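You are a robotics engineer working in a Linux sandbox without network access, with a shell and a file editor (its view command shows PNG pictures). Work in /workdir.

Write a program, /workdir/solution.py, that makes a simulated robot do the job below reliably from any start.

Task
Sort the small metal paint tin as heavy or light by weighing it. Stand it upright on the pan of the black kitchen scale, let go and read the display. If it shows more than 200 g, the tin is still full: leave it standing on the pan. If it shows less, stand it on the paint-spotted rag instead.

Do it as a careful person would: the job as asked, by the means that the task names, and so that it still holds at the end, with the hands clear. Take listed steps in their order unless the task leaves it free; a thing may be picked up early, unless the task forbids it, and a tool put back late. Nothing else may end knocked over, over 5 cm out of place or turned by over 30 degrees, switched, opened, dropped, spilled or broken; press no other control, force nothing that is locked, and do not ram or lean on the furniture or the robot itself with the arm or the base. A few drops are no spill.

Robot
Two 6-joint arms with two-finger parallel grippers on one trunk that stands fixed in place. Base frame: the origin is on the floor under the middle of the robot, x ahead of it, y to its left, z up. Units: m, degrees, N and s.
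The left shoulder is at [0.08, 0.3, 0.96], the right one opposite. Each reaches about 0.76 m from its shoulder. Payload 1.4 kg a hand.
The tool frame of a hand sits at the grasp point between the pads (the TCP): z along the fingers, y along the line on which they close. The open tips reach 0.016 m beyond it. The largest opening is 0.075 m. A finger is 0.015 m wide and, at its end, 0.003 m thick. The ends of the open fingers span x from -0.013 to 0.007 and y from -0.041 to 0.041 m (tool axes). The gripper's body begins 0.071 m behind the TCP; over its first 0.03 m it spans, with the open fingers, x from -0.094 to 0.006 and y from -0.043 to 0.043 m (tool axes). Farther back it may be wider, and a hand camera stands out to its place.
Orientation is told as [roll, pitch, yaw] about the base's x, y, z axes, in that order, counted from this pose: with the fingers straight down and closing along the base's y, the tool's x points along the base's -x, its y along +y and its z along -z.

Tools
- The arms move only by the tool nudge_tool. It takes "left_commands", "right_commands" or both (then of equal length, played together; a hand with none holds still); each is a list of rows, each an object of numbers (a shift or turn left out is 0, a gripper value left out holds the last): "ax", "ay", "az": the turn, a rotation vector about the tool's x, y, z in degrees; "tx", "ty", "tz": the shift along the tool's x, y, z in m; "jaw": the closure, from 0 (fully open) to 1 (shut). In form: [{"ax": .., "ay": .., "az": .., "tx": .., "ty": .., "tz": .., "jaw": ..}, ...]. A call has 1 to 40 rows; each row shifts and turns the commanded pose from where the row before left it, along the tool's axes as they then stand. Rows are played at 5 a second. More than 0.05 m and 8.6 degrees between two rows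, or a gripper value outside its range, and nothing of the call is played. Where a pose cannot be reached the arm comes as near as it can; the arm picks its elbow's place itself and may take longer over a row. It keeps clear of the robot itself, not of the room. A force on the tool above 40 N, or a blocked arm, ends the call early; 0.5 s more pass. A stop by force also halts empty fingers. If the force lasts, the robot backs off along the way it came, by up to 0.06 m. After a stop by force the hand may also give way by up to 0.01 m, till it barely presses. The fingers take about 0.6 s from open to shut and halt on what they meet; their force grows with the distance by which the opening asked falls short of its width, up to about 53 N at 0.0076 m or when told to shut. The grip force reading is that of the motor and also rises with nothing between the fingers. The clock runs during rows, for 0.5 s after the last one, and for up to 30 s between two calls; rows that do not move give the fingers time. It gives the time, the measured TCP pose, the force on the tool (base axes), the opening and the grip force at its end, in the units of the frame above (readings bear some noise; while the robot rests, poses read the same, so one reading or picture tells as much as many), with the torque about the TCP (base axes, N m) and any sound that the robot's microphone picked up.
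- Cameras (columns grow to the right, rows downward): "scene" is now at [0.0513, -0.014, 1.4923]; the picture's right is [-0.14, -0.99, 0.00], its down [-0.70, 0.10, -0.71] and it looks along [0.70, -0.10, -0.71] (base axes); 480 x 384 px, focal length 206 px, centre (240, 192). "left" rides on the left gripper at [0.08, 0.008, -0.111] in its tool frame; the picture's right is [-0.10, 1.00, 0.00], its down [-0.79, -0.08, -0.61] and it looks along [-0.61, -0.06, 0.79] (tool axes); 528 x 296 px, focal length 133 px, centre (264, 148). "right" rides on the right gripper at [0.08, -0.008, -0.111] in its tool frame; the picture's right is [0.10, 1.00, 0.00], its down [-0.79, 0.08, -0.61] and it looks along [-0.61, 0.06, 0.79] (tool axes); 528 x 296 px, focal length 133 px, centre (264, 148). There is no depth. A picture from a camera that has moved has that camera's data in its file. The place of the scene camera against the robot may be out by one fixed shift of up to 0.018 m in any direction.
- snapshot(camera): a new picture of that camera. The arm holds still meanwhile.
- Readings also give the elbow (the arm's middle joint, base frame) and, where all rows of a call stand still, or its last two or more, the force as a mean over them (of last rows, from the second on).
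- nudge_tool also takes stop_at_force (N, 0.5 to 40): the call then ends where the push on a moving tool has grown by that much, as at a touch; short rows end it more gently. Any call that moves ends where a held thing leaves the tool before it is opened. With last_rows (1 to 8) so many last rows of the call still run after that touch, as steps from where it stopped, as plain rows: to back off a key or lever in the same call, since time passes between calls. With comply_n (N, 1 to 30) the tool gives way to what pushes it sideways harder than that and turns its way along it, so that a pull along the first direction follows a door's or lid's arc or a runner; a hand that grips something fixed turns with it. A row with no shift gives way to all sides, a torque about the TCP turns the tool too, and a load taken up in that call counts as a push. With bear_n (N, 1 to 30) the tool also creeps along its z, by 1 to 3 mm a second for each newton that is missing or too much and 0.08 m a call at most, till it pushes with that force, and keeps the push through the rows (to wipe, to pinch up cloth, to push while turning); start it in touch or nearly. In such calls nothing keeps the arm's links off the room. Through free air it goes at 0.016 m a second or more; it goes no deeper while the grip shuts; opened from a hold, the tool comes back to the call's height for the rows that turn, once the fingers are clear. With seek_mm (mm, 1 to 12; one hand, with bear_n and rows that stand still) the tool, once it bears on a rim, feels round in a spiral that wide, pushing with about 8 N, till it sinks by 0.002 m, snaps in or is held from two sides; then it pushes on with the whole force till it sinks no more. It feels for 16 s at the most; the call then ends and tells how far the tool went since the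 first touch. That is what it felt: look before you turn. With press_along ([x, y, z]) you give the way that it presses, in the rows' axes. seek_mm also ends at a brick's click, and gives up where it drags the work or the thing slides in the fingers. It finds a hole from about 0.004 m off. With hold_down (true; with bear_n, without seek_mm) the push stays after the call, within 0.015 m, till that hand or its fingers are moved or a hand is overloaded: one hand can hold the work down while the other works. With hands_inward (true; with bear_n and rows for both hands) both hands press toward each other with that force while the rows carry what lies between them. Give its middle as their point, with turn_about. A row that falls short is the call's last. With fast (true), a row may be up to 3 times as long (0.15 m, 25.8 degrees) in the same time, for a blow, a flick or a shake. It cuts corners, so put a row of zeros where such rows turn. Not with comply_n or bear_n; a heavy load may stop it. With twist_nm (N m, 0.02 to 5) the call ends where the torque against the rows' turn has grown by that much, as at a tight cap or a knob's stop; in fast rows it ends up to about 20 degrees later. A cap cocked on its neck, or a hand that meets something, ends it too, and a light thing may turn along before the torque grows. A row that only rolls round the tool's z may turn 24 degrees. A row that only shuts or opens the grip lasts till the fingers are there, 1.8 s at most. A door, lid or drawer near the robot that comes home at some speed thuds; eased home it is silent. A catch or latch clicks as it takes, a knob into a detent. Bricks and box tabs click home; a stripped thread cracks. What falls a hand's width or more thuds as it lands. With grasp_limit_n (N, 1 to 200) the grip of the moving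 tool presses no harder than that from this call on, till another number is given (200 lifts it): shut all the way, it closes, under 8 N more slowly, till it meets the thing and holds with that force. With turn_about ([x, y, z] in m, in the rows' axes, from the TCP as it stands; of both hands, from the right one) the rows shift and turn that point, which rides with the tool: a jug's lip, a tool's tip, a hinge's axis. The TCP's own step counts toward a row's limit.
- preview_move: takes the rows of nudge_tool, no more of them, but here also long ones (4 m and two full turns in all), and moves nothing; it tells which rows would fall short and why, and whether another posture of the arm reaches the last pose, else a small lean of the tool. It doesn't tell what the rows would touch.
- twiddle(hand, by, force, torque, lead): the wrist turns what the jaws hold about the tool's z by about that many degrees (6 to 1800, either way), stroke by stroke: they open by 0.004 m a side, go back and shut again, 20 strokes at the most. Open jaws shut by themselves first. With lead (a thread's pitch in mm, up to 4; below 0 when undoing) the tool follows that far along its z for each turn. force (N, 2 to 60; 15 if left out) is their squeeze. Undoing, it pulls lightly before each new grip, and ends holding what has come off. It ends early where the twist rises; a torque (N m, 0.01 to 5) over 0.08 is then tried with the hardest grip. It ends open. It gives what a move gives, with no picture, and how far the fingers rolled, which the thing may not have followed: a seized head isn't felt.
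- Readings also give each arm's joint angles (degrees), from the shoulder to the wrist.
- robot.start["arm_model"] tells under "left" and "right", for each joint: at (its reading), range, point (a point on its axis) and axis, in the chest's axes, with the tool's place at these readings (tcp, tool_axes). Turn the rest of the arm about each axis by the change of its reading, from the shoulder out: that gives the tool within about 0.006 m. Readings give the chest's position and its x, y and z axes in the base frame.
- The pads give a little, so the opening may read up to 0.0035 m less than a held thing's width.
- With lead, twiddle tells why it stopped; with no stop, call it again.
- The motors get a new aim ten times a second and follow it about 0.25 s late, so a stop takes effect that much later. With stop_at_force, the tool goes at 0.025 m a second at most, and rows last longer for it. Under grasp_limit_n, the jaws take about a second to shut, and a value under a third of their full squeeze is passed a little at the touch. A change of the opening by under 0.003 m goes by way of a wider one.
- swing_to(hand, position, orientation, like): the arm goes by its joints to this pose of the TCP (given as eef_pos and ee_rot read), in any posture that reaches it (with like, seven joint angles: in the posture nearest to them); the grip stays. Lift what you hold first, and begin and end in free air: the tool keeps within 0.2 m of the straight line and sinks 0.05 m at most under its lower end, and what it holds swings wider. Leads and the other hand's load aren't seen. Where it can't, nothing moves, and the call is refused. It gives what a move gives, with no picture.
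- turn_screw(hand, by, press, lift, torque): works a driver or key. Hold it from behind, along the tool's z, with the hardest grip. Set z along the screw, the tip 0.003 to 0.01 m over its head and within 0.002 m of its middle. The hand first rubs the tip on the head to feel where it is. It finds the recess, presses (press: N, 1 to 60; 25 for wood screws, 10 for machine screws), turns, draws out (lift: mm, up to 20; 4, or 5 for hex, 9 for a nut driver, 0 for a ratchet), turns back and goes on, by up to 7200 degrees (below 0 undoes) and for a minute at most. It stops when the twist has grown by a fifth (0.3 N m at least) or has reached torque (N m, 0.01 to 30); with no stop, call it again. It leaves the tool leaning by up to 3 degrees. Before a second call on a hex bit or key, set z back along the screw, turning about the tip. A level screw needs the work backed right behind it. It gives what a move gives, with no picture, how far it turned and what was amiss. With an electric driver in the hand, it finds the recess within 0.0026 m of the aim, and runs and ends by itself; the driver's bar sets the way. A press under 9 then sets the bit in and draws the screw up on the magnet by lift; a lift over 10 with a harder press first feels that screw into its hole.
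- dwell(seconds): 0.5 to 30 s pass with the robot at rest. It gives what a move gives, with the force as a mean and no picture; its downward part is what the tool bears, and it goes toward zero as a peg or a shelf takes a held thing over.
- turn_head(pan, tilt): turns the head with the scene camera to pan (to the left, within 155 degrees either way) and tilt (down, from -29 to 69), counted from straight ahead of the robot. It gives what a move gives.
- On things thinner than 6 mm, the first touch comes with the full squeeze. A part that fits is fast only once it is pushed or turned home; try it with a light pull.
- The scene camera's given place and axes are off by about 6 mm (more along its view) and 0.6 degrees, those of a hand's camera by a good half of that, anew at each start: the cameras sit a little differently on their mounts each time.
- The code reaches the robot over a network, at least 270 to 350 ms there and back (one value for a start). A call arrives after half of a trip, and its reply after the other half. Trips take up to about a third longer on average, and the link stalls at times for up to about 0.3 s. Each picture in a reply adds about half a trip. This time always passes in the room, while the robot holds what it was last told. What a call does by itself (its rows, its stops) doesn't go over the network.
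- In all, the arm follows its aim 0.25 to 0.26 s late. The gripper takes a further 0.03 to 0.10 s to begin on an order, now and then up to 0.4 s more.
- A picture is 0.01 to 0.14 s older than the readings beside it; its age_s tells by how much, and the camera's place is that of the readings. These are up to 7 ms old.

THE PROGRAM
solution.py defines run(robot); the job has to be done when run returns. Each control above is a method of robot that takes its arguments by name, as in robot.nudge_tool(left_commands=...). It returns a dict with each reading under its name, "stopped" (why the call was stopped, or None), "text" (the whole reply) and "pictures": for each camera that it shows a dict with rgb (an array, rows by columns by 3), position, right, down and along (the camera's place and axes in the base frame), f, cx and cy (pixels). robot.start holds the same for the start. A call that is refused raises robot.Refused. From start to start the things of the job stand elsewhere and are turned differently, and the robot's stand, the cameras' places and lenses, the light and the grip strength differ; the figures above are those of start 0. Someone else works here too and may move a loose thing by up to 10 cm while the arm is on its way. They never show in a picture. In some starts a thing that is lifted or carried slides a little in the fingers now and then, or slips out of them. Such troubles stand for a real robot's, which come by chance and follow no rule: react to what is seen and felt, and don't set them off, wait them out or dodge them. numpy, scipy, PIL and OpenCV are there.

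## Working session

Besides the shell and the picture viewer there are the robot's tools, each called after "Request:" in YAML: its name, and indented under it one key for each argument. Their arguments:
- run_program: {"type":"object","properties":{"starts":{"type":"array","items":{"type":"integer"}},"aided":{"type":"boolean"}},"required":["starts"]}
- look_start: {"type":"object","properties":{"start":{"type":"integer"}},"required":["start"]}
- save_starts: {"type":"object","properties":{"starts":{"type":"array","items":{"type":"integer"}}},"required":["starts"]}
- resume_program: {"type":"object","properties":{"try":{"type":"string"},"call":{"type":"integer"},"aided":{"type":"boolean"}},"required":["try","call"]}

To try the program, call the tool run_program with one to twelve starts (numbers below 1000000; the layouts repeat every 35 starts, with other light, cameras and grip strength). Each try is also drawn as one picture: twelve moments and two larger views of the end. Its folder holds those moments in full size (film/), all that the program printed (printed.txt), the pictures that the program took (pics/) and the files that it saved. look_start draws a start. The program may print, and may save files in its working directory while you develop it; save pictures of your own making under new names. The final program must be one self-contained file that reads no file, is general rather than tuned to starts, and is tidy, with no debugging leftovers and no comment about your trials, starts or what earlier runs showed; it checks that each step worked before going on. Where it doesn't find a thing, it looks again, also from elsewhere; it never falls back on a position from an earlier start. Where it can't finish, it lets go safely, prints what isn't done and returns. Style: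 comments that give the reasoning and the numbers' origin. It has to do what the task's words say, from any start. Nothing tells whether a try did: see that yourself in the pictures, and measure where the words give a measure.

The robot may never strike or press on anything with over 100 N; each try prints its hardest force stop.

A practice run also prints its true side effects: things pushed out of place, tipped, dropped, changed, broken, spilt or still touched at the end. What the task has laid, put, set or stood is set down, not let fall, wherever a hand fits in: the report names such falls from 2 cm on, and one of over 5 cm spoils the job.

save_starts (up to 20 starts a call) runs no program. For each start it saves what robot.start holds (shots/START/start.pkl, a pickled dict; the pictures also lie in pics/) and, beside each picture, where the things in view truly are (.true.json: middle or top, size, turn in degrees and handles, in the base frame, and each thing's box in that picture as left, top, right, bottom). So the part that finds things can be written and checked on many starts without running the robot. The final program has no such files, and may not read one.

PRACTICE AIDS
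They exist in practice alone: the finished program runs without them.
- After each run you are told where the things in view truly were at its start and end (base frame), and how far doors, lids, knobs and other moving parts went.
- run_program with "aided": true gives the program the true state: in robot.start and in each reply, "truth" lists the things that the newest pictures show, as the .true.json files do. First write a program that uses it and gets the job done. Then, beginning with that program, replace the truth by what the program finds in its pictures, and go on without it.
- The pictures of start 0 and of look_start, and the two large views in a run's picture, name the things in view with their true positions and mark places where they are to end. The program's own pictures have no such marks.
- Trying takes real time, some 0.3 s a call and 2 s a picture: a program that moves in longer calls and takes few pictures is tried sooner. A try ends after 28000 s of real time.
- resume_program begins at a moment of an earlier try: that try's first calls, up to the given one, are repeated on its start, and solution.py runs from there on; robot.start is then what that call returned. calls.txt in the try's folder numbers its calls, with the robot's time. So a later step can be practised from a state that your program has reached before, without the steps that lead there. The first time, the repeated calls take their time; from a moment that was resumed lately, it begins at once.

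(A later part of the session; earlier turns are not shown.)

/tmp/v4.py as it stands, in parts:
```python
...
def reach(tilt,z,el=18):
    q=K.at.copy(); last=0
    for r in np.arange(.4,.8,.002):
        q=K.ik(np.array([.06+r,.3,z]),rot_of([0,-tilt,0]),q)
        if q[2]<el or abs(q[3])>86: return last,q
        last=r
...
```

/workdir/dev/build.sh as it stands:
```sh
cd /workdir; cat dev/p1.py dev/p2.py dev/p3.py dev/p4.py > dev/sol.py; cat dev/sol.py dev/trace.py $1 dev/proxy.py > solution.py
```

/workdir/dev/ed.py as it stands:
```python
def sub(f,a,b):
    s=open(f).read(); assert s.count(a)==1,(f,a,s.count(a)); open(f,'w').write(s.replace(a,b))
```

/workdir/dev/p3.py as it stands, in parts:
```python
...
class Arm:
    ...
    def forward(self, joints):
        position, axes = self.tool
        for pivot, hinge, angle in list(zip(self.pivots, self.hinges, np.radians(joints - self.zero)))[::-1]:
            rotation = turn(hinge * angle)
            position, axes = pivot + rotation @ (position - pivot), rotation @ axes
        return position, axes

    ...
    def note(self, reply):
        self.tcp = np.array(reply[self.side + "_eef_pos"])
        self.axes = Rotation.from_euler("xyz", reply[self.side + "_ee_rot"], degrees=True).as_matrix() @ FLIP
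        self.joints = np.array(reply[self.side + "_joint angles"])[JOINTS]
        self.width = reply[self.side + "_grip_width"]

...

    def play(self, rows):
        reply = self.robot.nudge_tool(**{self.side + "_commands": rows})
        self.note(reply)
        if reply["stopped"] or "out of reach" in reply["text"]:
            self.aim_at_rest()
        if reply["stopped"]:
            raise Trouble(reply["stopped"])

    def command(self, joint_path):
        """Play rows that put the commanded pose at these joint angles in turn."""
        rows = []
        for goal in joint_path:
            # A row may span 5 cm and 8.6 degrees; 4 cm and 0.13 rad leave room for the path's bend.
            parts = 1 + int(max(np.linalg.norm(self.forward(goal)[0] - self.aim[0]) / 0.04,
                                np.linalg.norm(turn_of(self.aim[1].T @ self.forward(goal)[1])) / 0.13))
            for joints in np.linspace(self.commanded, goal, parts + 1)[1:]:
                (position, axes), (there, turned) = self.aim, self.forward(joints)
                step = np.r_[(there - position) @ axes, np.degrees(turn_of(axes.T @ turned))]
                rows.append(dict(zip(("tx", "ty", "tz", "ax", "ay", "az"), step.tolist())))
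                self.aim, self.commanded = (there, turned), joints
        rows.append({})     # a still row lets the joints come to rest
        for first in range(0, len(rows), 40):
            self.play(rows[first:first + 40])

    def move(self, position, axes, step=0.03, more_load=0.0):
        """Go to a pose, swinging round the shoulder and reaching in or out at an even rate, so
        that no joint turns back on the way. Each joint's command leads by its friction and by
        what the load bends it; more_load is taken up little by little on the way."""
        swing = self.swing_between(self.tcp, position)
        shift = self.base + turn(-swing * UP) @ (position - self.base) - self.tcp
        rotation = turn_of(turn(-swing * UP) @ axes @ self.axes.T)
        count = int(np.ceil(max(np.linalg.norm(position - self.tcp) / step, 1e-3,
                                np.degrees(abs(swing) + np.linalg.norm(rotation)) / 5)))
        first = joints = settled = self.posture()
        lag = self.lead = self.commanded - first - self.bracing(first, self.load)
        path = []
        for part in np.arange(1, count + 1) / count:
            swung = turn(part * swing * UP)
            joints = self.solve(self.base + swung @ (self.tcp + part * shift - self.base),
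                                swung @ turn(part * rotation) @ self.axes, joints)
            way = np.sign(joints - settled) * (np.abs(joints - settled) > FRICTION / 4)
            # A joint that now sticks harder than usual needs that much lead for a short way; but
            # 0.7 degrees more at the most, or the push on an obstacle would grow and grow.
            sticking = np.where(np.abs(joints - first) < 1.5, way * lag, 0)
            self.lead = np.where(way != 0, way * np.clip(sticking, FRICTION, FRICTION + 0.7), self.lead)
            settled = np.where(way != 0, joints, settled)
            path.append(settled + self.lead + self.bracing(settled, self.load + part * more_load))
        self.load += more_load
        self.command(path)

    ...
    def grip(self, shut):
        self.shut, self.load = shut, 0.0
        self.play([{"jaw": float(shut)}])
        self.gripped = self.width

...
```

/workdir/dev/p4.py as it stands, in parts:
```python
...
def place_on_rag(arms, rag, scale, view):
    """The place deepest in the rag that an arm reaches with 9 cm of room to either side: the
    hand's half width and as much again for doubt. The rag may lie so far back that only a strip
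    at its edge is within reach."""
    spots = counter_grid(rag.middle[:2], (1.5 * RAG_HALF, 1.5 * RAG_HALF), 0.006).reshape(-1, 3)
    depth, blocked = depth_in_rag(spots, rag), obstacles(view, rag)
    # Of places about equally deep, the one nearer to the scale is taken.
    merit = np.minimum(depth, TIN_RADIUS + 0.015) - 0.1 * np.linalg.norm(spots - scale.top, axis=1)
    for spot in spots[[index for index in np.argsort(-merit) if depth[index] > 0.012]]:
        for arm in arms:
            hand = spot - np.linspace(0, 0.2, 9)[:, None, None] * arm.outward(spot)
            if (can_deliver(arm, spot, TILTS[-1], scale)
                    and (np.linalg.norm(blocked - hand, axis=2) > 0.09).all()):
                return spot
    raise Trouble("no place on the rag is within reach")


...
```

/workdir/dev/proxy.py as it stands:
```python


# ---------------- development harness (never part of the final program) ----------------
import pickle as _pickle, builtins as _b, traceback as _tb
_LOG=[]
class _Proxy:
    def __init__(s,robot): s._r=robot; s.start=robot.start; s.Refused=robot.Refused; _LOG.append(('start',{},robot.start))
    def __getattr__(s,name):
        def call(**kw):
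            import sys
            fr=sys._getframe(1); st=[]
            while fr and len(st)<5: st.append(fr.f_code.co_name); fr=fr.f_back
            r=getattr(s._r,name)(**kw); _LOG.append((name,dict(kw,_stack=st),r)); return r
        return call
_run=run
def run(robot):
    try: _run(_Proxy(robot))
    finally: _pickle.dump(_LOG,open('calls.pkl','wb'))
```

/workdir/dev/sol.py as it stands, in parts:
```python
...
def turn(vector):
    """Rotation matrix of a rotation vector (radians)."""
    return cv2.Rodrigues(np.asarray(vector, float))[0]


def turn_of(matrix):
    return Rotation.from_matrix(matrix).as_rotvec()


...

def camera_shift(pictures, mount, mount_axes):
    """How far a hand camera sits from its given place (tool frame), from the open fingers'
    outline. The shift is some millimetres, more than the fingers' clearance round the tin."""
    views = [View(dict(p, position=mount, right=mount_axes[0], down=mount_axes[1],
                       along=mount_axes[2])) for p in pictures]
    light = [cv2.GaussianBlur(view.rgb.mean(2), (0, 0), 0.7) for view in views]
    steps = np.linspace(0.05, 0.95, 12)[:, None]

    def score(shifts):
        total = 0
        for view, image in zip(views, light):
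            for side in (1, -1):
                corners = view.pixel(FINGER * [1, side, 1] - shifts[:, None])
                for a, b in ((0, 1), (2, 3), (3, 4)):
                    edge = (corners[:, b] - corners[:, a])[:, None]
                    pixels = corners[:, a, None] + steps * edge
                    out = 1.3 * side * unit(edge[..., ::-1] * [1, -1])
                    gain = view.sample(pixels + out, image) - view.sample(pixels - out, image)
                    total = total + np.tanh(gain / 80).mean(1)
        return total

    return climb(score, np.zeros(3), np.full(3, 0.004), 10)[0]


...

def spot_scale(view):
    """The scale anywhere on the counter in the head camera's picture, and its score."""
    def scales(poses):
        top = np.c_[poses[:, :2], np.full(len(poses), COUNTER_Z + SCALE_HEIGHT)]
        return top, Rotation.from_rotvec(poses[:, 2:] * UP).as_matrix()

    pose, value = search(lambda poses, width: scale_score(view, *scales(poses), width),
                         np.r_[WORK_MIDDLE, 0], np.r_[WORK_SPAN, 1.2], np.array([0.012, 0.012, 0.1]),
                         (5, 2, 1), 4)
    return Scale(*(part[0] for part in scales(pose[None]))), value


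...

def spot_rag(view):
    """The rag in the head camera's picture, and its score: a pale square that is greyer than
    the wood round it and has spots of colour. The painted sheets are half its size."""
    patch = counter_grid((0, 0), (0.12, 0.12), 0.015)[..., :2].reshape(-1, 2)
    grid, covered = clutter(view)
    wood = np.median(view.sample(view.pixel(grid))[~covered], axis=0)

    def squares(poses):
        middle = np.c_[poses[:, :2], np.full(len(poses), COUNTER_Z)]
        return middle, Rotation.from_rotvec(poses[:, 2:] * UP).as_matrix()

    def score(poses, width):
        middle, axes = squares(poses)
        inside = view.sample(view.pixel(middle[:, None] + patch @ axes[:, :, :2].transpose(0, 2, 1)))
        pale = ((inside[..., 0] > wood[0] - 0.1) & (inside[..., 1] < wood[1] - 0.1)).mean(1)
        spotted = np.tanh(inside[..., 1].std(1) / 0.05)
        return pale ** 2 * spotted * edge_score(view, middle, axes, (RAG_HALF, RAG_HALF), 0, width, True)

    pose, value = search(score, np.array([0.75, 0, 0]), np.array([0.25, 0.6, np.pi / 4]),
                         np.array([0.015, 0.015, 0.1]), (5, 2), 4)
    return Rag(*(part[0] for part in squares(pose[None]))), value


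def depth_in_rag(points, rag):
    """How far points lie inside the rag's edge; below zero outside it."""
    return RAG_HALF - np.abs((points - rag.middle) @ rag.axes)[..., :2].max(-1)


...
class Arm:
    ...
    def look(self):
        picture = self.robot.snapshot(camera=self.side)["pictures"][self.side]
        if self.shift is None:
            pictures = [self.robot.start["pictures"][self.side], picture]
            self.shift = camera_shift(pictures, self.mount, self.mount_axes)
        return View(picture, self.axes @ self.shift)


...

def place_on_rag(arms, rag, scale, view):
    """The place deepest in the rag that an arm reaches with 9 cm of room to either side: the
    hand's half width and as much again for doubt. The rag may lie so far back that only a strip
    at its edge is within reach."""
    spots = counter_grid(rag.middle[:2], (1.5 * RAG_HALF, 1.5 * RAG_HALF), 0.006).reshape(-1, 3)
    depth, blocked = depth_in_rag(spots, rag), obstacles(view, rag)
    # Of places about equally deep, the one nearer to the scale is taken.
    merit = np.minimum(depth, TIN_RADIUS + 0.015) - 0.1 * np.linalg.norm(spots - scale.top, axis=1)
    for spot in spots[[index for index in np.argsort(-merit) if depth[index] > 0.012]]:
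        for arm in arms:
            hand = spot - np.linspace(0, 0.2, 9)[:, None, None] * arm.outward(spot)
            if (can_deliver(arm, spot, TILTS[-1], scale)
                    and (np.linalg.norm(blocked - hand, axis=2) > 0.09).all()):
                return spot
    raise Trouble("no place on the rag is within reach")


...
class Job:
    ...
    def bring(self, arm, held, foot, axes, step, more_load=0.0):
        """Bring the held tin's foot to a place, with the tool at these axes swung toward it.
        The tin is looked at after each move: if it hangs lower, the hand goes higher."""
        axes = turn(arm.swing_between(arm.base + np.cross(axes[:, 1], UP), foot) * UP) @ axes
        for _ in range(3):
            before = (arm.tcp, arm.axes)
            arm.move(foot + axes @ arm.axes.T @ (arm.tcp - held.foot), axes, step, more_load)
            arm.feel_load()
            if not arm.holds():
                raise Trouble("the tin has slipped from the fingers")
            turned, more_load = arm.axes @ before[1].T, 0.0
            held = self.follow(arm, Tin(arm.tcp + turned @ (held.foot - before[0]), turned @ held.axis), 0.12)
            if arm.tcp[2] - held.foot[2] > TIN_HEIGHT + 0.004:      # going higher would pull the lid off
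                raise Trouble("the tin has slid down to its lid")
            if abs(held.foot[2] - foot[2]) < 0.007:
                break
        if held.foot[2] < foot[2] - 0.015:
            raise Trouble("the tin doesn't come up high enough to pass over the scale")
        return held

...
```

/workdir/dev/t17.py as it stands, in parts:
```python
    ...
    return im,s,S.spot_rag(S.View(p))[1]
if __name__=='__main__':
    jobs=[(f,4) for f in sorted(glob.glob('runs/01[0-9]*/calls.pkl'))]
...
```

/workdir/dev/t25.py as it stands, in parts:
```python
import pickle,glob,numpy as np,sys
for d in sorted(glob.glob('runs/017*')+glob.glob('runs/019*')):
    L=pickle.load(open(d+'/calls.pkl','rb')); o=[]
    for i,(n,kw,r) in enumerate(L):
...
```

```bash
cd /workdir && python3 - <<'E'
import sys; sys.path.insert(0,'dev')
from ed import sub
sub('dev/p4.py','''            turned, more_load = arm.axes @ before[1].T, 0.0
''','''            turned = arm.axes @ before[1].T
''')
sub('dev/p4.py','''            if abs(held.foot[2] - foot[2]) < 0.007:
                break
''','''            if abs(held.foot[2] - foot[2]) < 0.007:
                break
            step, more_load = 0.006, 0.0    # the loaded arm trails: a sudden rise reads as a blocked arm
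''')
E
sh dev/build.sh; cat > dev/t26.py <<'E'
import pickle,glob,numpy as np,sys
sys.path.insert(0,'dev')
src=open('dev/sol.py').read()
from multiprocessing import Pool
def job(d):
    L=pickle.load(open(d+'/calls.pkl','rb'))
    class R: start=L[0][2]
    out=[]
    G={}; exec(src.replace('> 0.09).all()','> CL).all()'),G)
    arms=[G['Arm'](R,s) for s in('right','left')]
    r=[r for n,kw,r in L if n=='snapshot' and kw['camera']=='scene'][-1]
    v=G['View'](r['pictures']['scene']); sc,_=G['spot_scale'](v); rag,s=G['spot_rag'](v)
    for cl in (0.0,0.06,0.075,0.09):
        G['CL']=cl
        try: p=G['place_on_rag'](arms,rag,sc,v); out.append(int(G['depth_in_rag'](p,rag)*1e3))
        except G['Trouble']: out.append(None)
    return d[5:],round(s,2),rag.middle[:2].round(2),sc.top[:2].round(2),out
if __name__=='__main__':
    with Pool(4) as P:
        for r in P.map(job,sorted(glob.glob('runs/017*')+glob.glob('runs/020_start[167]*')+glob.glob('runs/014*')+glob.glob('runs/016_start0'))): print(*r)
E
python3 dev/t26.py
```

```text
014_start17 0.5 [0.94 0.41] [ 0.68 -0.04] [None, None, None, None]
014_start18 0.45 [0.88 0.35] [ 0.67 -0.16] [29, 29, 12, None]
014_start3 0.48 [0.94 0.39] [ 0.72 -0.12] [None, None, None, None]
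014_start6 0.53 [0.89 0.33] [ 0.68 -0.21] [20, None, None, None]
016_start0 0.53 [0.88 0.36] [ 0.56 -0.1 ] [36, 36, 36, 36]
017_start11 0.58 [0.89 0.43] [0.66 0.02] [31, 31, 28, None]
017_start12 0.55 [0.89 0.35] [ 0.6 -0.1] [26, 26, 26, 26]
017_start13 0.53 [0.88 0.36] [ 0.66 -0.19] [37, None, None, None]
017_start14 0.54 [0.95 0.4 ] [ 0.63 -0.06] [None, None, None, None]
017_start16 0.55 [0.9  0.42] [ 0.58 -0.05] [12, 12, None, None]
017_start19 0.47 [0.89 0.38] [ 0.68 -0.02] [23, 23, 23, 23]
017_start2 0.44 [0.91 0.42] [ 0.63 -0.03] [None, None, None, None]
017_start20 0.59 [0.87 0.37] [ 0.57 -0.09] [43, 43, 43, 37]
017_start21 0.54 [0.89 0.31] [ 0.6  -0.15] [27, 22, 22, 22]
017_start22 0.55 [0.89 0.43] [ 0.67 -0.09] [17, 17, 17, 17]
017_start5 0.6 [0.91 0.44] [ 0.62 -0.03] [None, None, None, None]
017_start8 0.45 [0.89 0.4 ] [ 0.67 -0.12] [24, 24, None, None]
020_start1 0.53 [0.88 0.3 ] [ 0.57 -0.16] [38, 31, 25, 22]
020_start10 0.5 [0.89 0.32] [ 0.59 -0.13] [32, 25, 25, 25]
020_start16 0.55 [0.9  0.42] [ 0.58 -0.05] [12, 12, None, None]
020_start6 0.52 [0.89 0.33] [ 0.68 -0.21] [19, None, None, None]
020_start7 0.54 [0.88 0.41] [ 0.55 -0.05] [30, 30, 30, 29]
```

```bash
cd /workdir && python3 - <<'E'
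import sys; sys.path.insert(0,'dev')
from ed import sub
sub('dev/p3.py','''    def play(self, rows):
        reply = self.robot.nudge_tool(**{self.side + "_commands": rows})
        self.note(reply)
''','''    def play(self, rows, aim, commanded):
        """Play rows that leave the robot's commanded pose at this aim and these joint angles."""
        reply = self.robot.nudge_tool(**{self.side + "_commands": rows})
        self.aim, self.commanded = aim, commanded
        self.note(reply)
''')
sub('dev/p3.py','''        """Play rows that put the commanded pose at these joint angles in turn."""
        rows = []
        for goal in joint_path:
            # A row may span 5 cm and 8.6 degrees; 4 cm and 0.13 rad leave room for the path's bend.
            parts = 1 + int(max(np.linalg.norm(self.forward(goal)[0] - self.aim[0]) / 0.04,
                                np.linalg.norm(turn_of(self.aim[1].T @ self.forward(goal)[1])) / 0.13))
            for joints in np.linspace(self.commanded, goal, parts + 1)[1:]:
                (position, axes), (there, turned) = self.aim, self.forward(joints)
                step = np.r_[(there - position) @ axes, np.degrees(turn_of(axes.T @ turned))]
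                rows.append(dict(zip(("tx", "ty", "tz", "ax", "ay", "az"), step.tolist())))
                self.aim, self.commanded = (there, turned), joints
        rows.append({})     # a still row lets the joints come to rest
        for first in range(0, len(rows), 40):
            self.play(rows[first:first + 40])
''','''        """Put the commanded pose at these joint angles in turn."""
        (position, axes), joints, rows = self.aim, self.commanded, []
        for goal in joint_path:
            # A row may span 5 cm and 8.6 degrees; 4 cm and 0.13 rad leave room for the path's bend.
            there, turned = self.forward(goal)
            parts = 1 + int(max(np.linalg.norm(there - position) / 0.04,
                                np.linalg.norm(turn_of(axes.T @ turned)) / 0.13))
            for joints in np.linspace(joints, goal, parts + 1)[1:]:
                there, turned = self.forward(joints)
                step = np.r_[(there - position) @ axes, np.degrees(turn_of(axes.T @ turned))]
                rows.append(dict(zip(("tx", "ty", "tz", "ax", "ay", "az"), step.tolist())))
                position, axes = there, turned
        self.play(rows + [{}], (position, axes), joints)    # a still row lets the joints come to rest
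''')
sub('dev/p3.py','''        count = int(np.ceil(max(np.linalg.norm(position - self.tcp) / step, 1e-3,
                                np.degrees(abs(swing) + np.linalg.norm(rotation)) / 5)))
''','''        # A row takes one step or 5 degrees, and a call has room for 40 rows, split ones included.
        count = min(30, 1 + int(max(np.linalg.norm(position - self.tcp) / step,
                                    np.degrees(abs(swing) + np.linalg.norm(rotation)) / 5)))
''')
sub('dev/p3.py','self.play([{"jaw": float(shut)}])','self.play([{"jaw": float(shut)}], self.aim, self.commanded)')
sub('dev/p4.py','''with 9 cm of room to either side: the
    hand's half width and as much again for doubt. The rag may lie so far back that only a strip
    at its edge is within reach."""''','''with 8 cm of room to either side: 4.5 cm
    for the open hand and the rest for doubt. The rag may lie so far back that only a strip at its
    edge is within reach; the tin's middle must then be 12 mm inside it."""''')
sub('dev/p4.py','> 0.09).all()','> 0.08).all()')
E
sh dev/build.sh; awk 'length>104{print FILENAME": "FNR": "length}' dev/p[1-4].py; sed -n '/^# Each lies between/,$p' dev/p4.py
```

```text
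dev/p1.py: 175: 111
dev/p1.py: 295: 112
dev/p2.py: 18: 106
dev/p2.py: 31: 107
dev/p2.py: 65: 105
dev/p2.py: 75: 108
dev/p2.py: 111: 105
dev/p3.py: 9: 107
dev/p3.py: 39: 107
dev/p3.py: 45: 109
dev/p3.py: 92: 109
dev/p4.py: 34: 105
dev/p4.py: 227: 110
dev/p4.py: 228: 105
dev/p4.py: 232: 105
dev/p4.py: 242: 107
# Each lies between the scores of the thing itself and those of look-alikes. Where the tin is
# only followed from one picture to the next there are no look-alikes, and less will do.
SURE_TIN, FOLLOWED_TIN, SURE_SCALE, SURE_RAG = 2.75, 2.1, 0.62, 0.33
ROUNDS = 12     # the longest way, with two handovers, takes six; the rest is for mishaps


class Job:
    def __init__(self, robot):
        self.robot = robot
        self.arms = [Arm(robot, side) for side in ("right", "left")]
        self.head = None
        self.grams = None

    # --- the head's view

    def head_view(self, direction=(5, 45)):
        if direction != self.head:
            self.robot.turn_head(pan=direction[0], tilt=direction[1])
            self.head = direction
        return View(self.robot.snapshot(camera="scene")["pictures"]["scene"])

    def look_round(self):
        """Pictures with the arms drawn in; then from other angles, with the arms swung aside."""
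        for aside, direction in ((0, (5, 45)), (0.5, (20, 50)), (0.5, (-15, 38))):
            for arm in self.arms:
                self.park(arm, aside)
            yield self.head_view(direction)

    def survey(self):
        for view in self.look_round():
            scale, sure = spot_scale(view)
            if sure > SURE_SCALE:
                tin, sure = spot_tin(view, scale)
                if sure > SURE_TIN:
                    return view, tin, scale
        raise Trouble("the scale and a standing tin are not both in sight")

    def find_rag(self):
        for view in self.look_round():
            rag, sure = spot_rag(view)
            if sure > SURE_RAG:
                return view, rag
        raise Trouble("the rag is not in sight")

    # --- getting clear

    def park(self, arm, aside=0.0):
        """Bring the empty hand back by the way it came: out from round the tin, up, in, aside."""
        out = arm.outward(arm.tcp)
        if (arm.tcp - arm.base) @ out > 0.38 and arm.tcp[2] < 1.0:
            arm.move(arm.tcp - 0.05 * out + 0.012 * UP, arm.axes, 0.01)
            arm.move(np.r_[(arm.tcp - 0.04 * out)[:2], 1.03], arm.facing(arm.tcp, 45))
        for toward in (arm.tcp, arm.base + [1, aside * np.sign(arm.base[1]), 0]):
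            position, axes = arm.drawn_in(toward)
            if np.linalg.norm(position - arm.tcp) > 0.025:
                arm.move(position, axes)

    def let_go(self):
        """Open the hands; what is still between the fingers is first stood down on the spot."""
        for arm in self.arms:
            if arm.shut and arm.width > 0.05:
                self.set_down(arm, arm.tcp[2] - 0.02)
            elif arm.shut:
                arm.grip(False)

    # --- taking the tin

    def approach(self, arm, tin, scale):
        """Look down on the tin from 20 cm off. Gives it as the arm reads it, and so ties the
        arm's readings to the head's view. That needs the tin to be where the head saw it."""
        foot = tin.foot + arm.offset
        arm.move(*arm.drawn_in(foot))
        arm.move(foot - 0.13 * arm.outward(foot) + 0.15 * UP, arm.facing(foot, 45))
        seen, sure = fit_tin(arm.look(), Tin(foot, tin.axis), (0.06, 0.06, 0.035), 0.12)
        again, sure_again = spot_tin(self.head_view(self.head), scale)
        if sure_again > SURE_TIN and np.linalg.norm(again.foot - tin.foot) > 0.012:
            raise Trouble("the head sees the tin in another place")
        if sure < SURE_TIN or np.linalg.norm((seen.foot - tin.foot)[:2]) > 0.045:
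            raise Trouble("the hand camera doesn't see the tin where the head did")
        arm.offset = seen.foot - tin.foot
        return seen

    def follow(self, arm, tin, lean=0.06):
        """The tin in a new picture, within 2 cm of where it is expected."""
        seen, sure = fit_tin(arm.look(), tin, (0.02, 0.02, 0.02), lean)
        if sure < FOLLOWED_TIN or np.linalg.norm((seen.foot - tin.foot)[:2]) > 0.025:
            raise Trouble("the hand camera has lost the tin")
        return seen

    def line_up(self, arm, tin, tilt, back, play):
        """Bring the open fingers to `back` short of the grip, till the picture shows them within
        `play` of it sideways. Twice that will do if the joints stick."""
        for attempt in range(8):
            position, axes = grip_pose(arm, tin, tilt)
            out = arm.outward(tin.foot)
            error = position - back * out - arm.tcp
            left = error @ np.cross(tin.axis, out)
            allowed = 1 if attempt < 5 else 2
            if attempt == 0 or abs(error[2]) > allowed * (play + 0.003):
                arm.move(position - back * out, axes, 0.015)
            elif abs(left) > allowed * play:
                arm.sidestep(left)
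            else:
                return tin
            tin = self.follow(arm, tin)
        raise Trouble("the fingers don't line up with the tin")

    def take(self, arm, tin, tilt):
        """Slide the fingers round the tin and shut them. Gives the tin as it is then held."""
        # A last look from above the lid's level shows whether the way down is still free.
        position, axes = grip_pose(arm, tin, tilt)
        arm.move(position - 0.07 * arm.outward(tin.foot) + 0.05 * UP, axes, 0.015)
        tin = self.line_up(arm, self.follow(arm, tin), tilt, 0.07, 0.005)
        tin = self.line_up(arm, tin, tilt, 0.032, 0.0013)   # the fingers clear it by 2.5 mm a side
        for _ in range(5):
            out = arm.outward(arm.tcp)
            error = grip_pose(arm, tin, tilt)[0] - arm.tcp
            near_lid = (arm.tcp - tin.foot) @ tin.axis > TIN_HEIGHT - 0.010 and error[2] < -0.004
            if error @ out < 0.005 and not near_lid:
                break
            arm.move(arm.tcp + (error @ out) * out + error[2] * UP, arm.axes, 0.006)
            tin = self.follow(arm, tin)
        else:
            raise Trouble("the fingers don't get round the tin")
        arm.grip(True)
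        if not arm.holds():
            raise Trouble(f"the fingers shut to {arm.width:.3f} m, which is not the tin")
        return self.follow(arm, tin)

    # --- carrying and setting down

    def bring(self, arm, held, foot, axes, step, more_load=0.0):
        """Bring the held tin's foot to a place, with the tool at these axes swung toward it.
        The tin is looked at after each move: if it hangs lower, the hand goes higher."""
        axes = turn(arm.swing_between(arm.base + np.cross(axes[:, 1], UP), foot) * UP) @ axes
        for _ in range(3):
            before = (arm.tcp, arm.axes)
            arm.move(foot + axes @ arm.axes.T @ (arm.tcp - held.foot), axes, step, more_load)
            arm.feel_load()
            if not arm.holds():
                raise Trouble("the tin has slipped from the fingers")
            turned = arm.axes @ before[1].T
            held = self.follow(arm, Tin(arm.tcp + turned @ (held.foot - before[0]), turned @ held.axis), 0.12)
            if arm.tcp[2] - held.foot[2] > TIN_HEIGHT + 0.004:      # going higher would pull the lid off
                raise Trouble("the tin has slid down to its lid")
            if abs(held.foot[2] - foot[2]) < 0.007:
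                break
            step, more_load = 0.006, 0.0    # the loaded arm trails: a sudden rise reads as a blocked arm
        if held.foot[2] < foot[2] - 0.015:
            raise Trouble("the tin doesn't come up high enough to pass over the scale")
        return held

    def carry(self, arm, held, goal, axes):
        """Carry the tin to above the goal: 2 cm to try how it hangs, then 9 cm at a time."""
        start, end = held.foot, np.r_[goal[:2], CARRY_Z] + arm.offset
        way = np.linalg.norm(end - start)
        for gone in np.linspace(min(0.02, way), way, 1 + int(np.ceil(max(way - 0.02, 0) / 0.09))):
            held = self.bring(arm, held, np.r_[(start + gone * unit(end - start))[:2], end[2]], axes, 0.02)
        return held

    def set_down(self, arm, height):
        """Lower the tin till it stands, expected at this height of the TCP, and let go. The force
        reading is too noisy for that; but the hand stops sinking while its command goes on."""
        position, axes = arm.tcp.copy(), arm.axes
        for position[2] in min(position[2] - 0.004, height + 0.004) - 0.006 * np.arange(9):
            before = arm.tcp[2]
            arm.move(position, axes, 0.004)
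            if before - arm.tcp[2] < 0.002 and arm.tcp[2] - position[2] > 0.008:   # pressing with 1 N
                break
        arm.relax()
        arm.grip(False)

    def move_tin(self, view, tin, scale, goal, slack=0.0):
        """Stand the tin at the goal or, if no one arm can, where the other can take it over."""
        plan = plan_move(self.arms, tin.foot, goal, slack, scale)
        if plan is None:
            plan = plan_handover(self.arms, tin.foot, goal, slack, scale, view)
            goal, slack = plan.goal, 0.0
        arm = plan.arm
        seen = self.approach(arm, tin, scale)
        plan = plan_move([arm], tin.foot, goal, slack, scale)
        if plan is None:
            raise Trouble("the way is longer than it looked")
        held = self.take(arm, seen, plan.tilt)
        arm.offset = held.foot - tin.foot

        # The hand rolls a leaning tin upright. Its tilt must stay, for the reach and the camera.
        sideways = np.cross(UP, arm.outward(held.foot))
        axes = turn(np.cross((tin.axis @ sideways) * sideways, UP)) @ arm.axes
        # Higher up the arm reaches 12 mm less far. The limit weight is the first guess of the load.
        lifted = np.r_[tin.foot[:2], CARRY_Z] + arm.offset - 0.012 * arm.outward(held.foot)
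        held = self.bring(arm, held, lifted, axes, 0.006, LIMIT_G * 0.00981)
        goal = plan.goal
        held = self.carry(arm, held, goal, axes)

        if gap_to_scale(goal[:2], scale) == 0:
            again, sure = spot_scale(self.head_view(self.head))
            if sure > SURE_SCALE and np.linalg.norm(again.top - scale.top) > 0.02:
                print("The scale has been moved.")
                goal = pan_of(again) - PAN_SLACK / 2 * arm.outward(again.top)
                goal = goal if can_deliver(arm, goal, plan.tilt, again) else tin.foot
                held = self.carry(arm, held, goal, axes)
        self.set_down(arm, arm.tcp[2] + goal[2] + arm.offset[2] - held.foot[2])

    # --- weighing

    def read_scale(self, tin, scale):
        """Read the display with the nearer hand's camera, the open fingers short of the tin and
        above the scale, till two pictures from different places agree."""
        arm = min(self.arms, key=lambda arm: np.linalg.norm(scale.top - arm.base))
        foot = self.approach(arm, tin, scale).foot
        scale, readings = Scale(scale.top + arm.offset, scale.axes), []
        for back, up in ((0.075, 0.085), (0.065, 0.07), (0.08, 0.065), (0.07, 0.055), (0.09, 0.08)):
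            position = foot - back * arm.outward(foot) + up * UP
            # The steeper the hand, the more squarely its camera looks down on the display.
            tilt = next((t for t in range(36, 60, 3) if arm.reaches(position, arm.facing(foot, t))), 60)
            arm.move(position, arm.facing(foot, tilt), 0.015)
            view = arm.look()
            seen, sure = fit_scale(view, scale, (0.04, 0.04, 0.015))
            grams = read_grams(view, seen) if sure > SURE_SCALE else None
            if grams and grams in readings:
                return grams
            readings.append(grams)
        raise Trouble(f"the display gives no clear weight: {readings}")

    # --- the whole

    def step(self):
        """Clear the hands, look how things stand and do what comes next; True if nothing does."""
        self.let_go()
        view, tin, scale = self.survey()
        if self.grams is not None and self.grams <= LIMIT_G:
            view, rag = self.find_rag()
            if depth_in_rag(tin.foot, rag) > 0.005:
                return True
            self.move_tin(view, tin, scale, place_on_rag(self.arms, rag, scale, view))
        elif not on_pan(tin, scale):
            self.move_tin(view, tin, scale, pan_of(scale), PAN_SLACK)
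        elif self.grams is None:
            self.grams = self.read_scale(tin, scale)
            print(f"The display shows {self.grams} g.")
        else:
            return True
        return False

    def sort(self):
        for _ in range(ROUNDS):
            try:
                if self.step():
                    print("Done: the tin is", "full and stands on the pan." if self.grams > LIMIT_G
                          else "light and stands on the rag.")
                    return
            except (Trouble, self.robot.Refused) as trouble:
                print("Looking again:", trouble)
        print("Not done: the tin", "is not weighed." if self.grams is None
              else f"weighs {self.grams} g but is not seen standing where it belongs.")
        try:
            self.let_go()
            for arm in self.arms:
                self.park(arm)
        except (Trouble, self.robot.Refused) as trouble:
            print("The hands may not be clear:", trouble)


def run(robot):
    Job(robot).sort()
```

```bash
cd /workdir && ls && wc -l dev/p*.py && cat dev/p1.py
```

```text
dev
pics
runs
shots
solution.py
start0
v1.png
view
  300 dev/p1.py
  129 dev/p2.py
  534 dev/p2_old.py
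  191 dev/p3.py
  350 dev/p4.py
   18 dev/proxy.py
 1522 total
"""Weigh the paint tin on the kitchen scale; leave it there if heavy, else stand it on the rag.

The head camera gives rough places. The hand's readings are off by up to 2 cm and some
degrees, so all fine work is guided by the hand camera: it sees the tin, the scale and the
fingers in one frame, in which that error cancels. Lengths are in metres, in the base frame.
"""
from collections import namedtuple

import cv2
import numpy as np
from scipy.optimize import least_squares
from scipy.spatial.transform import Rotation

LIMIT_G = 200                   # from the task: more than this is a full tin
UP = np.array([0.0, 0.0, 1.0])

# The room and its things, as measured. Only sizes are kept here: places are always looked for.
COUNTER_Z = 0.87
WORK_MIDDLE = np.array([0.68, 0.0])     # the part of the counter that the arms can reach ...
WORK_SPAN = np.array([0.26, 0.50])      # ... and how far it runs to either side
TIN_RADIUS, TIN_HEIGHT = 0.035, 0.073
STRIPE, LABEL_TOP = (0.005, 0.009), 0.065  # a blue stripe starts the label, a dark rim ends it
LID_DOT = 0.011                         # radius of the dab of blue on the lid
SCALE_HALF = np.array([0.11, 0.085])    # scale axes: x runs from the display to the back
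SCALE_HEIGHT = 0.018
PAN_X, PAN_HALF = 0.018, 0.07
DISPLAY_X, DISPLAY_HALF = -0.087, np.array([0.0125, 0.031])
RAG_HALF = 0.15

# Outline of an open finger as the hand camera sees it (tool frame): two points on the inner
# edge, then three on the outer one.
FINGER = np.array([[-0.0423, 0.0375, -0.04], [-0.0085, 0.0375, 0.012], [0.006, 0.0404, 0.014],
                   [0.006, 0.045, -0.012], [0.006, 0.052, -0.0285]])

Tin = namedtuple("Tin", "foot axis")
Scale = namedtuple("Scale", "top axes")     # middle of the top face; axes as columns
Rag = namedtuple("Rag", "middle axes")


class Trouble(Exception):
    """A step did not work out; the text tells what was seen or felt."""


# ------------------------------------------------------------------ geometry and fitting

def unit(v):
    return v / np.linalg.norm(v, axis=-1, keepdims=True)


def turn(vector):
    """Rotation matrix of a rotation vector (radians)."""
    return cv2.Rodrigues(np.asarray(vector, float))[0]


def turn_of(matrix):
    return Rotation.from_matrix(matrix).as_rotvec()


def angle_between(a, b):
    return np.degrees(np.arccos(np.clip(a @ b, -1, 1)))


def climb(score, start, spread, rounds):
    """Cross-entropy search for the highest score near start; score takes one guess per row."""
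    rng = np.random.default_rng(0)
    best = np.array(start, float)
    for _ in range(rounds):
        guesses = best + spread * rng.standard_normal((300, len(best)))
        guesses[0] = best
        top = guesses[np.argsort(-score(guesses))[:25]]
        best, spread = top[:4].mean(0), 0.7 * top.std(0) + 0.3 * spread
    return best, float(score(best[None])[0])


def search(score, middle, span, spread, widths, batches):
    """Best fit of a model within middle +- span, and its score.

    score(guesses, width) compares the picture `width` pixels inside and outside the model's
    edges. Wide comparisons find the neighbourhood and narrow ones the exact place. Several
    distinct candidates are followed up, since the best rough guess may be a look-alike.
    """
    rng = np.random.default_rng(0)
    guesses = middle + span * rng.uniform(-1, 1, (batches, 3000, len(middle)))
    scores = np.concatenate([score(batch, widths[0]) for batch in guesses])
    guesses = guesses.reshape(-1, len(middle))
    fits = []
    for _ in range(4):
        best = guesses[np.argmax(scores)]
        scores[(np.abs(guesses - best) <= 2 * spread).all(1)] = -np.inf
        for stage, width in enumerate(widths):
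            best, value = climb(lambda g: score(g, width), best, spread * 0.7 ** stage, 7)
        fits.append((value, best))
    value, best = max(fits, key=lambda fit: fit[0])
    return best, value


class View:
    """A picture with its camera. Contrasts are taken between logarithms, so that neither the
    brightness nor the colour cast of the camera matters."""

    def __init__(self, picture, shift=0.0):
        self.rgb = picture["rgb"].astype("f4")
        self.eye = np.array(picture["position"]) + shift
        self.axes = np.array([picture["right"], picture["down"], picture["along"]])
        self.focal, self.centre = picture["f"], np.array([picture["cx"], picture["cy"]])
        soft = cv2.GaussianBlur(self.rgb, (0, 0), 0.6) + 20     # 20 levels drown the grain in black
        light, warmth = np.log(soft.mean(2)), np.log(soft[..., 0] / soft[..., 2])
        self.usual_light = np.median(light)
        self.planes = np.dstack([light, warmth, np.ones_like(light)])   # third: 1 where it counts

    def pixel(self, points):
        ray = (points - self.eye) @ self.axes.T
        return self.centre + self.focal * ray[..., :2] / np.maximum(ray[..., 2:], 1e-3)

    def sample(self, pixels, image=None):
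        """Values at a 2-D array of pixels; zero outside the picture."""
        image = self.planes if image is None else image
        return cv2.remap(image, (pixels - 0.5).astype("f4"), None, cv2.INTER_LINEAR)

    def contrast(self, points, along, outward, width):
        """Gain in light and in warmth on stepping outward over an edge, and whether it is seen."""
        pixels = self.pixel(points)
        normal = unit(self.pixel(points + 1e-3 * along) - pixels + 1e-9)[..., ::-1] * [1, -1]
        side = (normal * (self.pixel(points + 1e-3 * outward) - pixels)).sum(-1, keepdims=True)
        step = width * np.sign(side) * normal
        inner, outer = self.sample(pixels - step), self.sample(pixels + step)
        gain = outer - inner
        return gain[..., 0], gain[..., 1], np.minimum(inner[..., 2], outer[..., 2])


def camera_shift(pictures, mount, mount_axes):
    """How far a hand camera sits from its given place (tool frame), from the open fingers'
    outline. The shift is some millimetres, more than the fingers' clearance round the tin."""
    views = [View(dict(p, position=mount, right=mount_axes[0], down=mount_axes[1],
                       along=mount_axes[2])) for p in pictures]
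    light = [cv2.GaussianBlur(view.rgb.mean(2), (0, 0), 0.7) for view in views]
    steps = np.linspace(0.05, 0.95, 12)[:, None]

    def score(shifts):
        total = 0
        for view, image in zip(views, light):
            for side in (1, -1):
                corners = view.pixel(FINGER * [1, side, 1] - shifts[:, None])
                for a, b in ((0, 1), (2, 3), (3, 4)):
                    edge = (corners[:, b] - corners[:, a])[:, None]
                    pixels = corners[:, a, None] + steps * edge
                    out = 1.3 * side * unit(edge[..., ::-1] * [1, -1])
                    gain = view.sample(pixels + out, image) - view.sample(pixels - out, image)
                    total = total + np.tanh(gain / 80).mean(1)
        return total

    return climb(score, np.zeros(3), np.full(3, 0.004), 10)[0]


# ------------------------------------------------------------------ the tin

def tin_score(view, foot, axis, width):
    """Agreement of the picture with tins at these poses: up to 1 for each side, the blue stripe
    and the label's top, and 0.7 for the dot on the lid."""
    foot, axis = foot[:, None], axis[:, None]
    height = ((view.eye - foot) * axis).sum(2)
    front = view.eye - foot - height[..., None] * axis
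    distance = np.linalg.norm(front, axis=2)
    front = unit(front)
    across = np.cross(axis, front)

    def spoke(angle):
        return np.cos(angle)[..., None] * front + np.sin(angle)[..., None] * across

    total = 0
    limb = np.arccos(np.minimum(TIN_RADIUS / distance, 0.9))
    levels = np.r_[STRIPE[0] + 0.001, STRIPE[1] - 0.001, np.linspace(0.013, LABEL_TOP + 0.003, 12)]
    for side in (1, -1):
        out = spoke(side * limb)
        light, warmth, seen = view.contrast(foot + TIN_RADIUS * out + levels[:, None] * axis, axis, out, width)
        total += (np.tanh(np.hypot(light, 2 * np.maximum(warmth, 0)) / 0.45) * seen).mean(1)
        total += 0.5 * (np.tanh(warmth / 0.5) * seen)[:, :2].mean(1)     # the stripe's ends
    arc = np.linspace(-0.85, 0.85, 14) * limb
    rim, along = TIN_RADIUS * spoke(arc), spoke(arc + np.pi / 2)
    _, warmth, seen = view.contrast(foot + rim + STRIPE[0] * axis, along, -axis, width)
    total += (np.tanh(warmth / 0.5) * seen).mean(1)
    light, _, seen = view.contrast(foot + rim + STRIPE[1] * axis, along, axis, width)
    total += 0.5 * (np.tanh(light / 0.5) * seen).mean(1)
    light, _, seen = view.contrast(foot + rim + LABEL_TOP * axis, along, axis, width)
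    total += (np.tanh(-light / 0.4) * seen).mean(1)
    skyline = np.sign(TIN_HEIGHT - height)[..., None] * rim      # from above it is the far rim
    light, _, seen = view.contrast(foot + skyline + TIN_HEIGHT * axis, along, axis, width)
    total += 0.7 * (np.tanh(light / 0.5) * seen).mean(1)
    # A mesh pot or a finger has such edges too, but is dark where the label is white.
    white = np.median(view.sample(view.pixel(foot + rim + 0.045 * axis)), axis=1)
    total *= 0.5 + 0.5 * np.tanh((white[:, 0] - view.usual_light + 0.5) / 0.2)
    lid, ring = foot + TIN_HEIGHT * axis, LID_DOT * spoke(np.arange(8) * np.pi / 4)
    dot, metal = view.sample(view.pixel(lid + 0.4 * ring)), view.sample(view.pixel(lid + 1.7 * ring))
    blue = np.tanh((np.minimum(metal[..., 1], white[:, 1:2]) - dot[..., 1]) / 0.4)
    from_above = np.clip(4 * (height - TIN_HEIGHT) / distance, 0, 1)
    return total + 1.5 * (blue * dot[..., 2] * from_above).mean(1)


def fit_tin(view, guess, span, lean=0.06):
    """The tin within span of the guess in a hand camera's picture, and its score. Its apparent
    size gives the range. lean (radians) is the doubt about its axis."""
    def axis(poses):
        return unit(guess.axis + poses[:, 3:] @ np.eye(2, 3))

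    def score(poses, width):
        doubt = 0.03 * ((poses[:, 3:] / lean) ** 2).sum(1)
        return tin_score(view, poses[:, :3], axis(poses), width) - doubt

    spread = np.array([0.004, 0.004, 0.004, lean / 2, lean / 2])
    pose, value = search(score, np.r_[guess.foot, 0, 0], np.r_[span, lean, lean], spread,
                         (2.2, 1.2), 4 if max(span) > 0.05 else 1)
    return Tin(pose[:3], axis(pose[None])[0]), value


def resting(xy, scale):
    """Feet and axes of tins at rest over these points: upright on the counter or on the scale,
    or leaning where one side of the foot is propped on the scale's edge."""
    away = beyond_scale(xy, scale)
    gap = np.linalg.norm(away, axis=1)
    slope = SCALE_HEIGHT / (gap + TIN_RADIUS) * ((gap > 0) & (gap < TIN_RADIUS))
    foot = np.c_[xy, COUNTER_Z + SCALE_HEIGHT * (gap == 0) + TIN_RADIUS * slope]
    return foot, unit(UP + (slope / np.maximum(gap, 1e-9))[:, None] * away)


def spot_tin(view, scale):
    """The tin anywhere on the counter or the scale in the head camera's picture, and its score.
    It is too small there to give a range, so it is taken to rest on what lies under it."""
    xy, value = search(lambda xy, width: tin_score(view, *resting(xy, scale), width),
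                       WORK_MIDDLE, WORK_SPAN, np.full(2, 0.005), (1.3, 1.0), 8)
    return Tin(*(part[0] for part in resting(xy[None], scale))), value


# ------------------------------------------------------------------ the scale

def beyond_scale(xy, scale):
    """The shortest level way from the scale out to these points; zero over it."""
    local = (xy - scale.top[:2]) @ scale.axes[:2, :2]
    return (local - np.clip(local, -SCALE_HALF, SCALE_HALF)) @ scale.axes[:, :2].T


def gap_to_scale(xy, scale):
    return np.linalg.norm(beyond_scale(xy, scale), axis=-1)


def pan_of(scale):
    return scale.top + PAN_X * scale.axes[:, 0]


def on_pan(tin, scale):
    """Whether the tin's whole foot is on the pan, with 5 mm to spare for the error of seeing."""
    return np.abs((tin.foot - pan_of(scale)) @ scale.axes)[:2].max() < PAN_HALF - TIN_RADIUS - 0.005


def edge_score(view, middle, axes, half, depth, width, warmth=False):
    """How much lighter the picture is outside these rectangles than inside, from -1 to 1. They
    are the tops of slabs of that depth, whose outline is the foot of a side facing the camera."""
    total = 0
    steps = np.linspace(-0.85, 0.85, 10)[:, None]       # short of the rounded corners
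    for k, side in ((0, 1), (0, -1), (1, 1), (1, -1)):
        out, along = side * axes[:, None, :, k], axes[:, None, :, 1 - k]
        edge = middle[:, None] + half[k] * out
        facing = ((view.eye - edge) * out).sum(2, keepdims=True) > 0
        points = edge + steps * half[1 - k] * along - depth * facing * UP
        lighter, warmer, seen = view.contrast(points, along, out, width)
        total += (np.tanh(warmer / 0.2 if warmth else lighter / 0.5) * seen).mean(1) / 4
    return total


def scale_score(view, top, axes, width):
    """Up to 1 for the black body's outline and 0.5 for the pale display in it."""
    display = top + DISPLAY_X * axes[:, :, 0]
    return (edge_score(view, top, axes, SCALE_HALF, SCALE_HEIGHT, width)
            - 0.5 * edge_score(view, display, axes, DISPLAY_HALF, 0, width))


def spot_scale(view):
    """The scale anywhere on the counter in the head camera's picture, and its score."""
    def scales(poses):
        top = np.c_[poses[:, :2], np.full(len(poses), COUNTER_Z + SCALE_HEIGHT)]
        return top, Rotation.from_rotvec(poses[:, 2:] * UP).as_matrix()

    pose, value = search(lambda poses, width: scale_score(view, *scales(poses), width),
                         np.r_[WORK_MIDDLE, 0], np.r_[WORK_SPAN, 1.2], np.array([0.012, 0.012, 0.1]),
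                         (5, 2, 1), 4)
    return Scale(*(part[0] for part in scales(pose[None]))), value


def fit_scale(view, guess, span):
    """The scale within span of the guess in a hand camera's picture, and its score. It may seem
    to lean by the error of the hand's readings, some 0.05 rad."""
    def scales(poses):
        return poses[:, :3], Rotation.from_rotvec(poses[:, 3:]).as_matrix() @ guess.axes

    def score(poses, width):
        doubt = 0.01 * ((poses[:, 3:5] / 0.05) ** 2).sum(1) + 0.01 * ((poses[:, 2] - guess.top[2]) / 0.015) ** 2
        return scale_score(view, *scales(poses), width) - doubt

    pose, value = search(score, np.r_[guess.top, 0, 0, 0], np.r_[span, 0.04, 0.04, 0.15],
                         np.array([0.008, 0.008, 0.005, 0.025, 0.025, 0.04]), (10, 4, 1.5), 3)
    return Scale(*(part[0] for part in scales(pose[None]))), value
```

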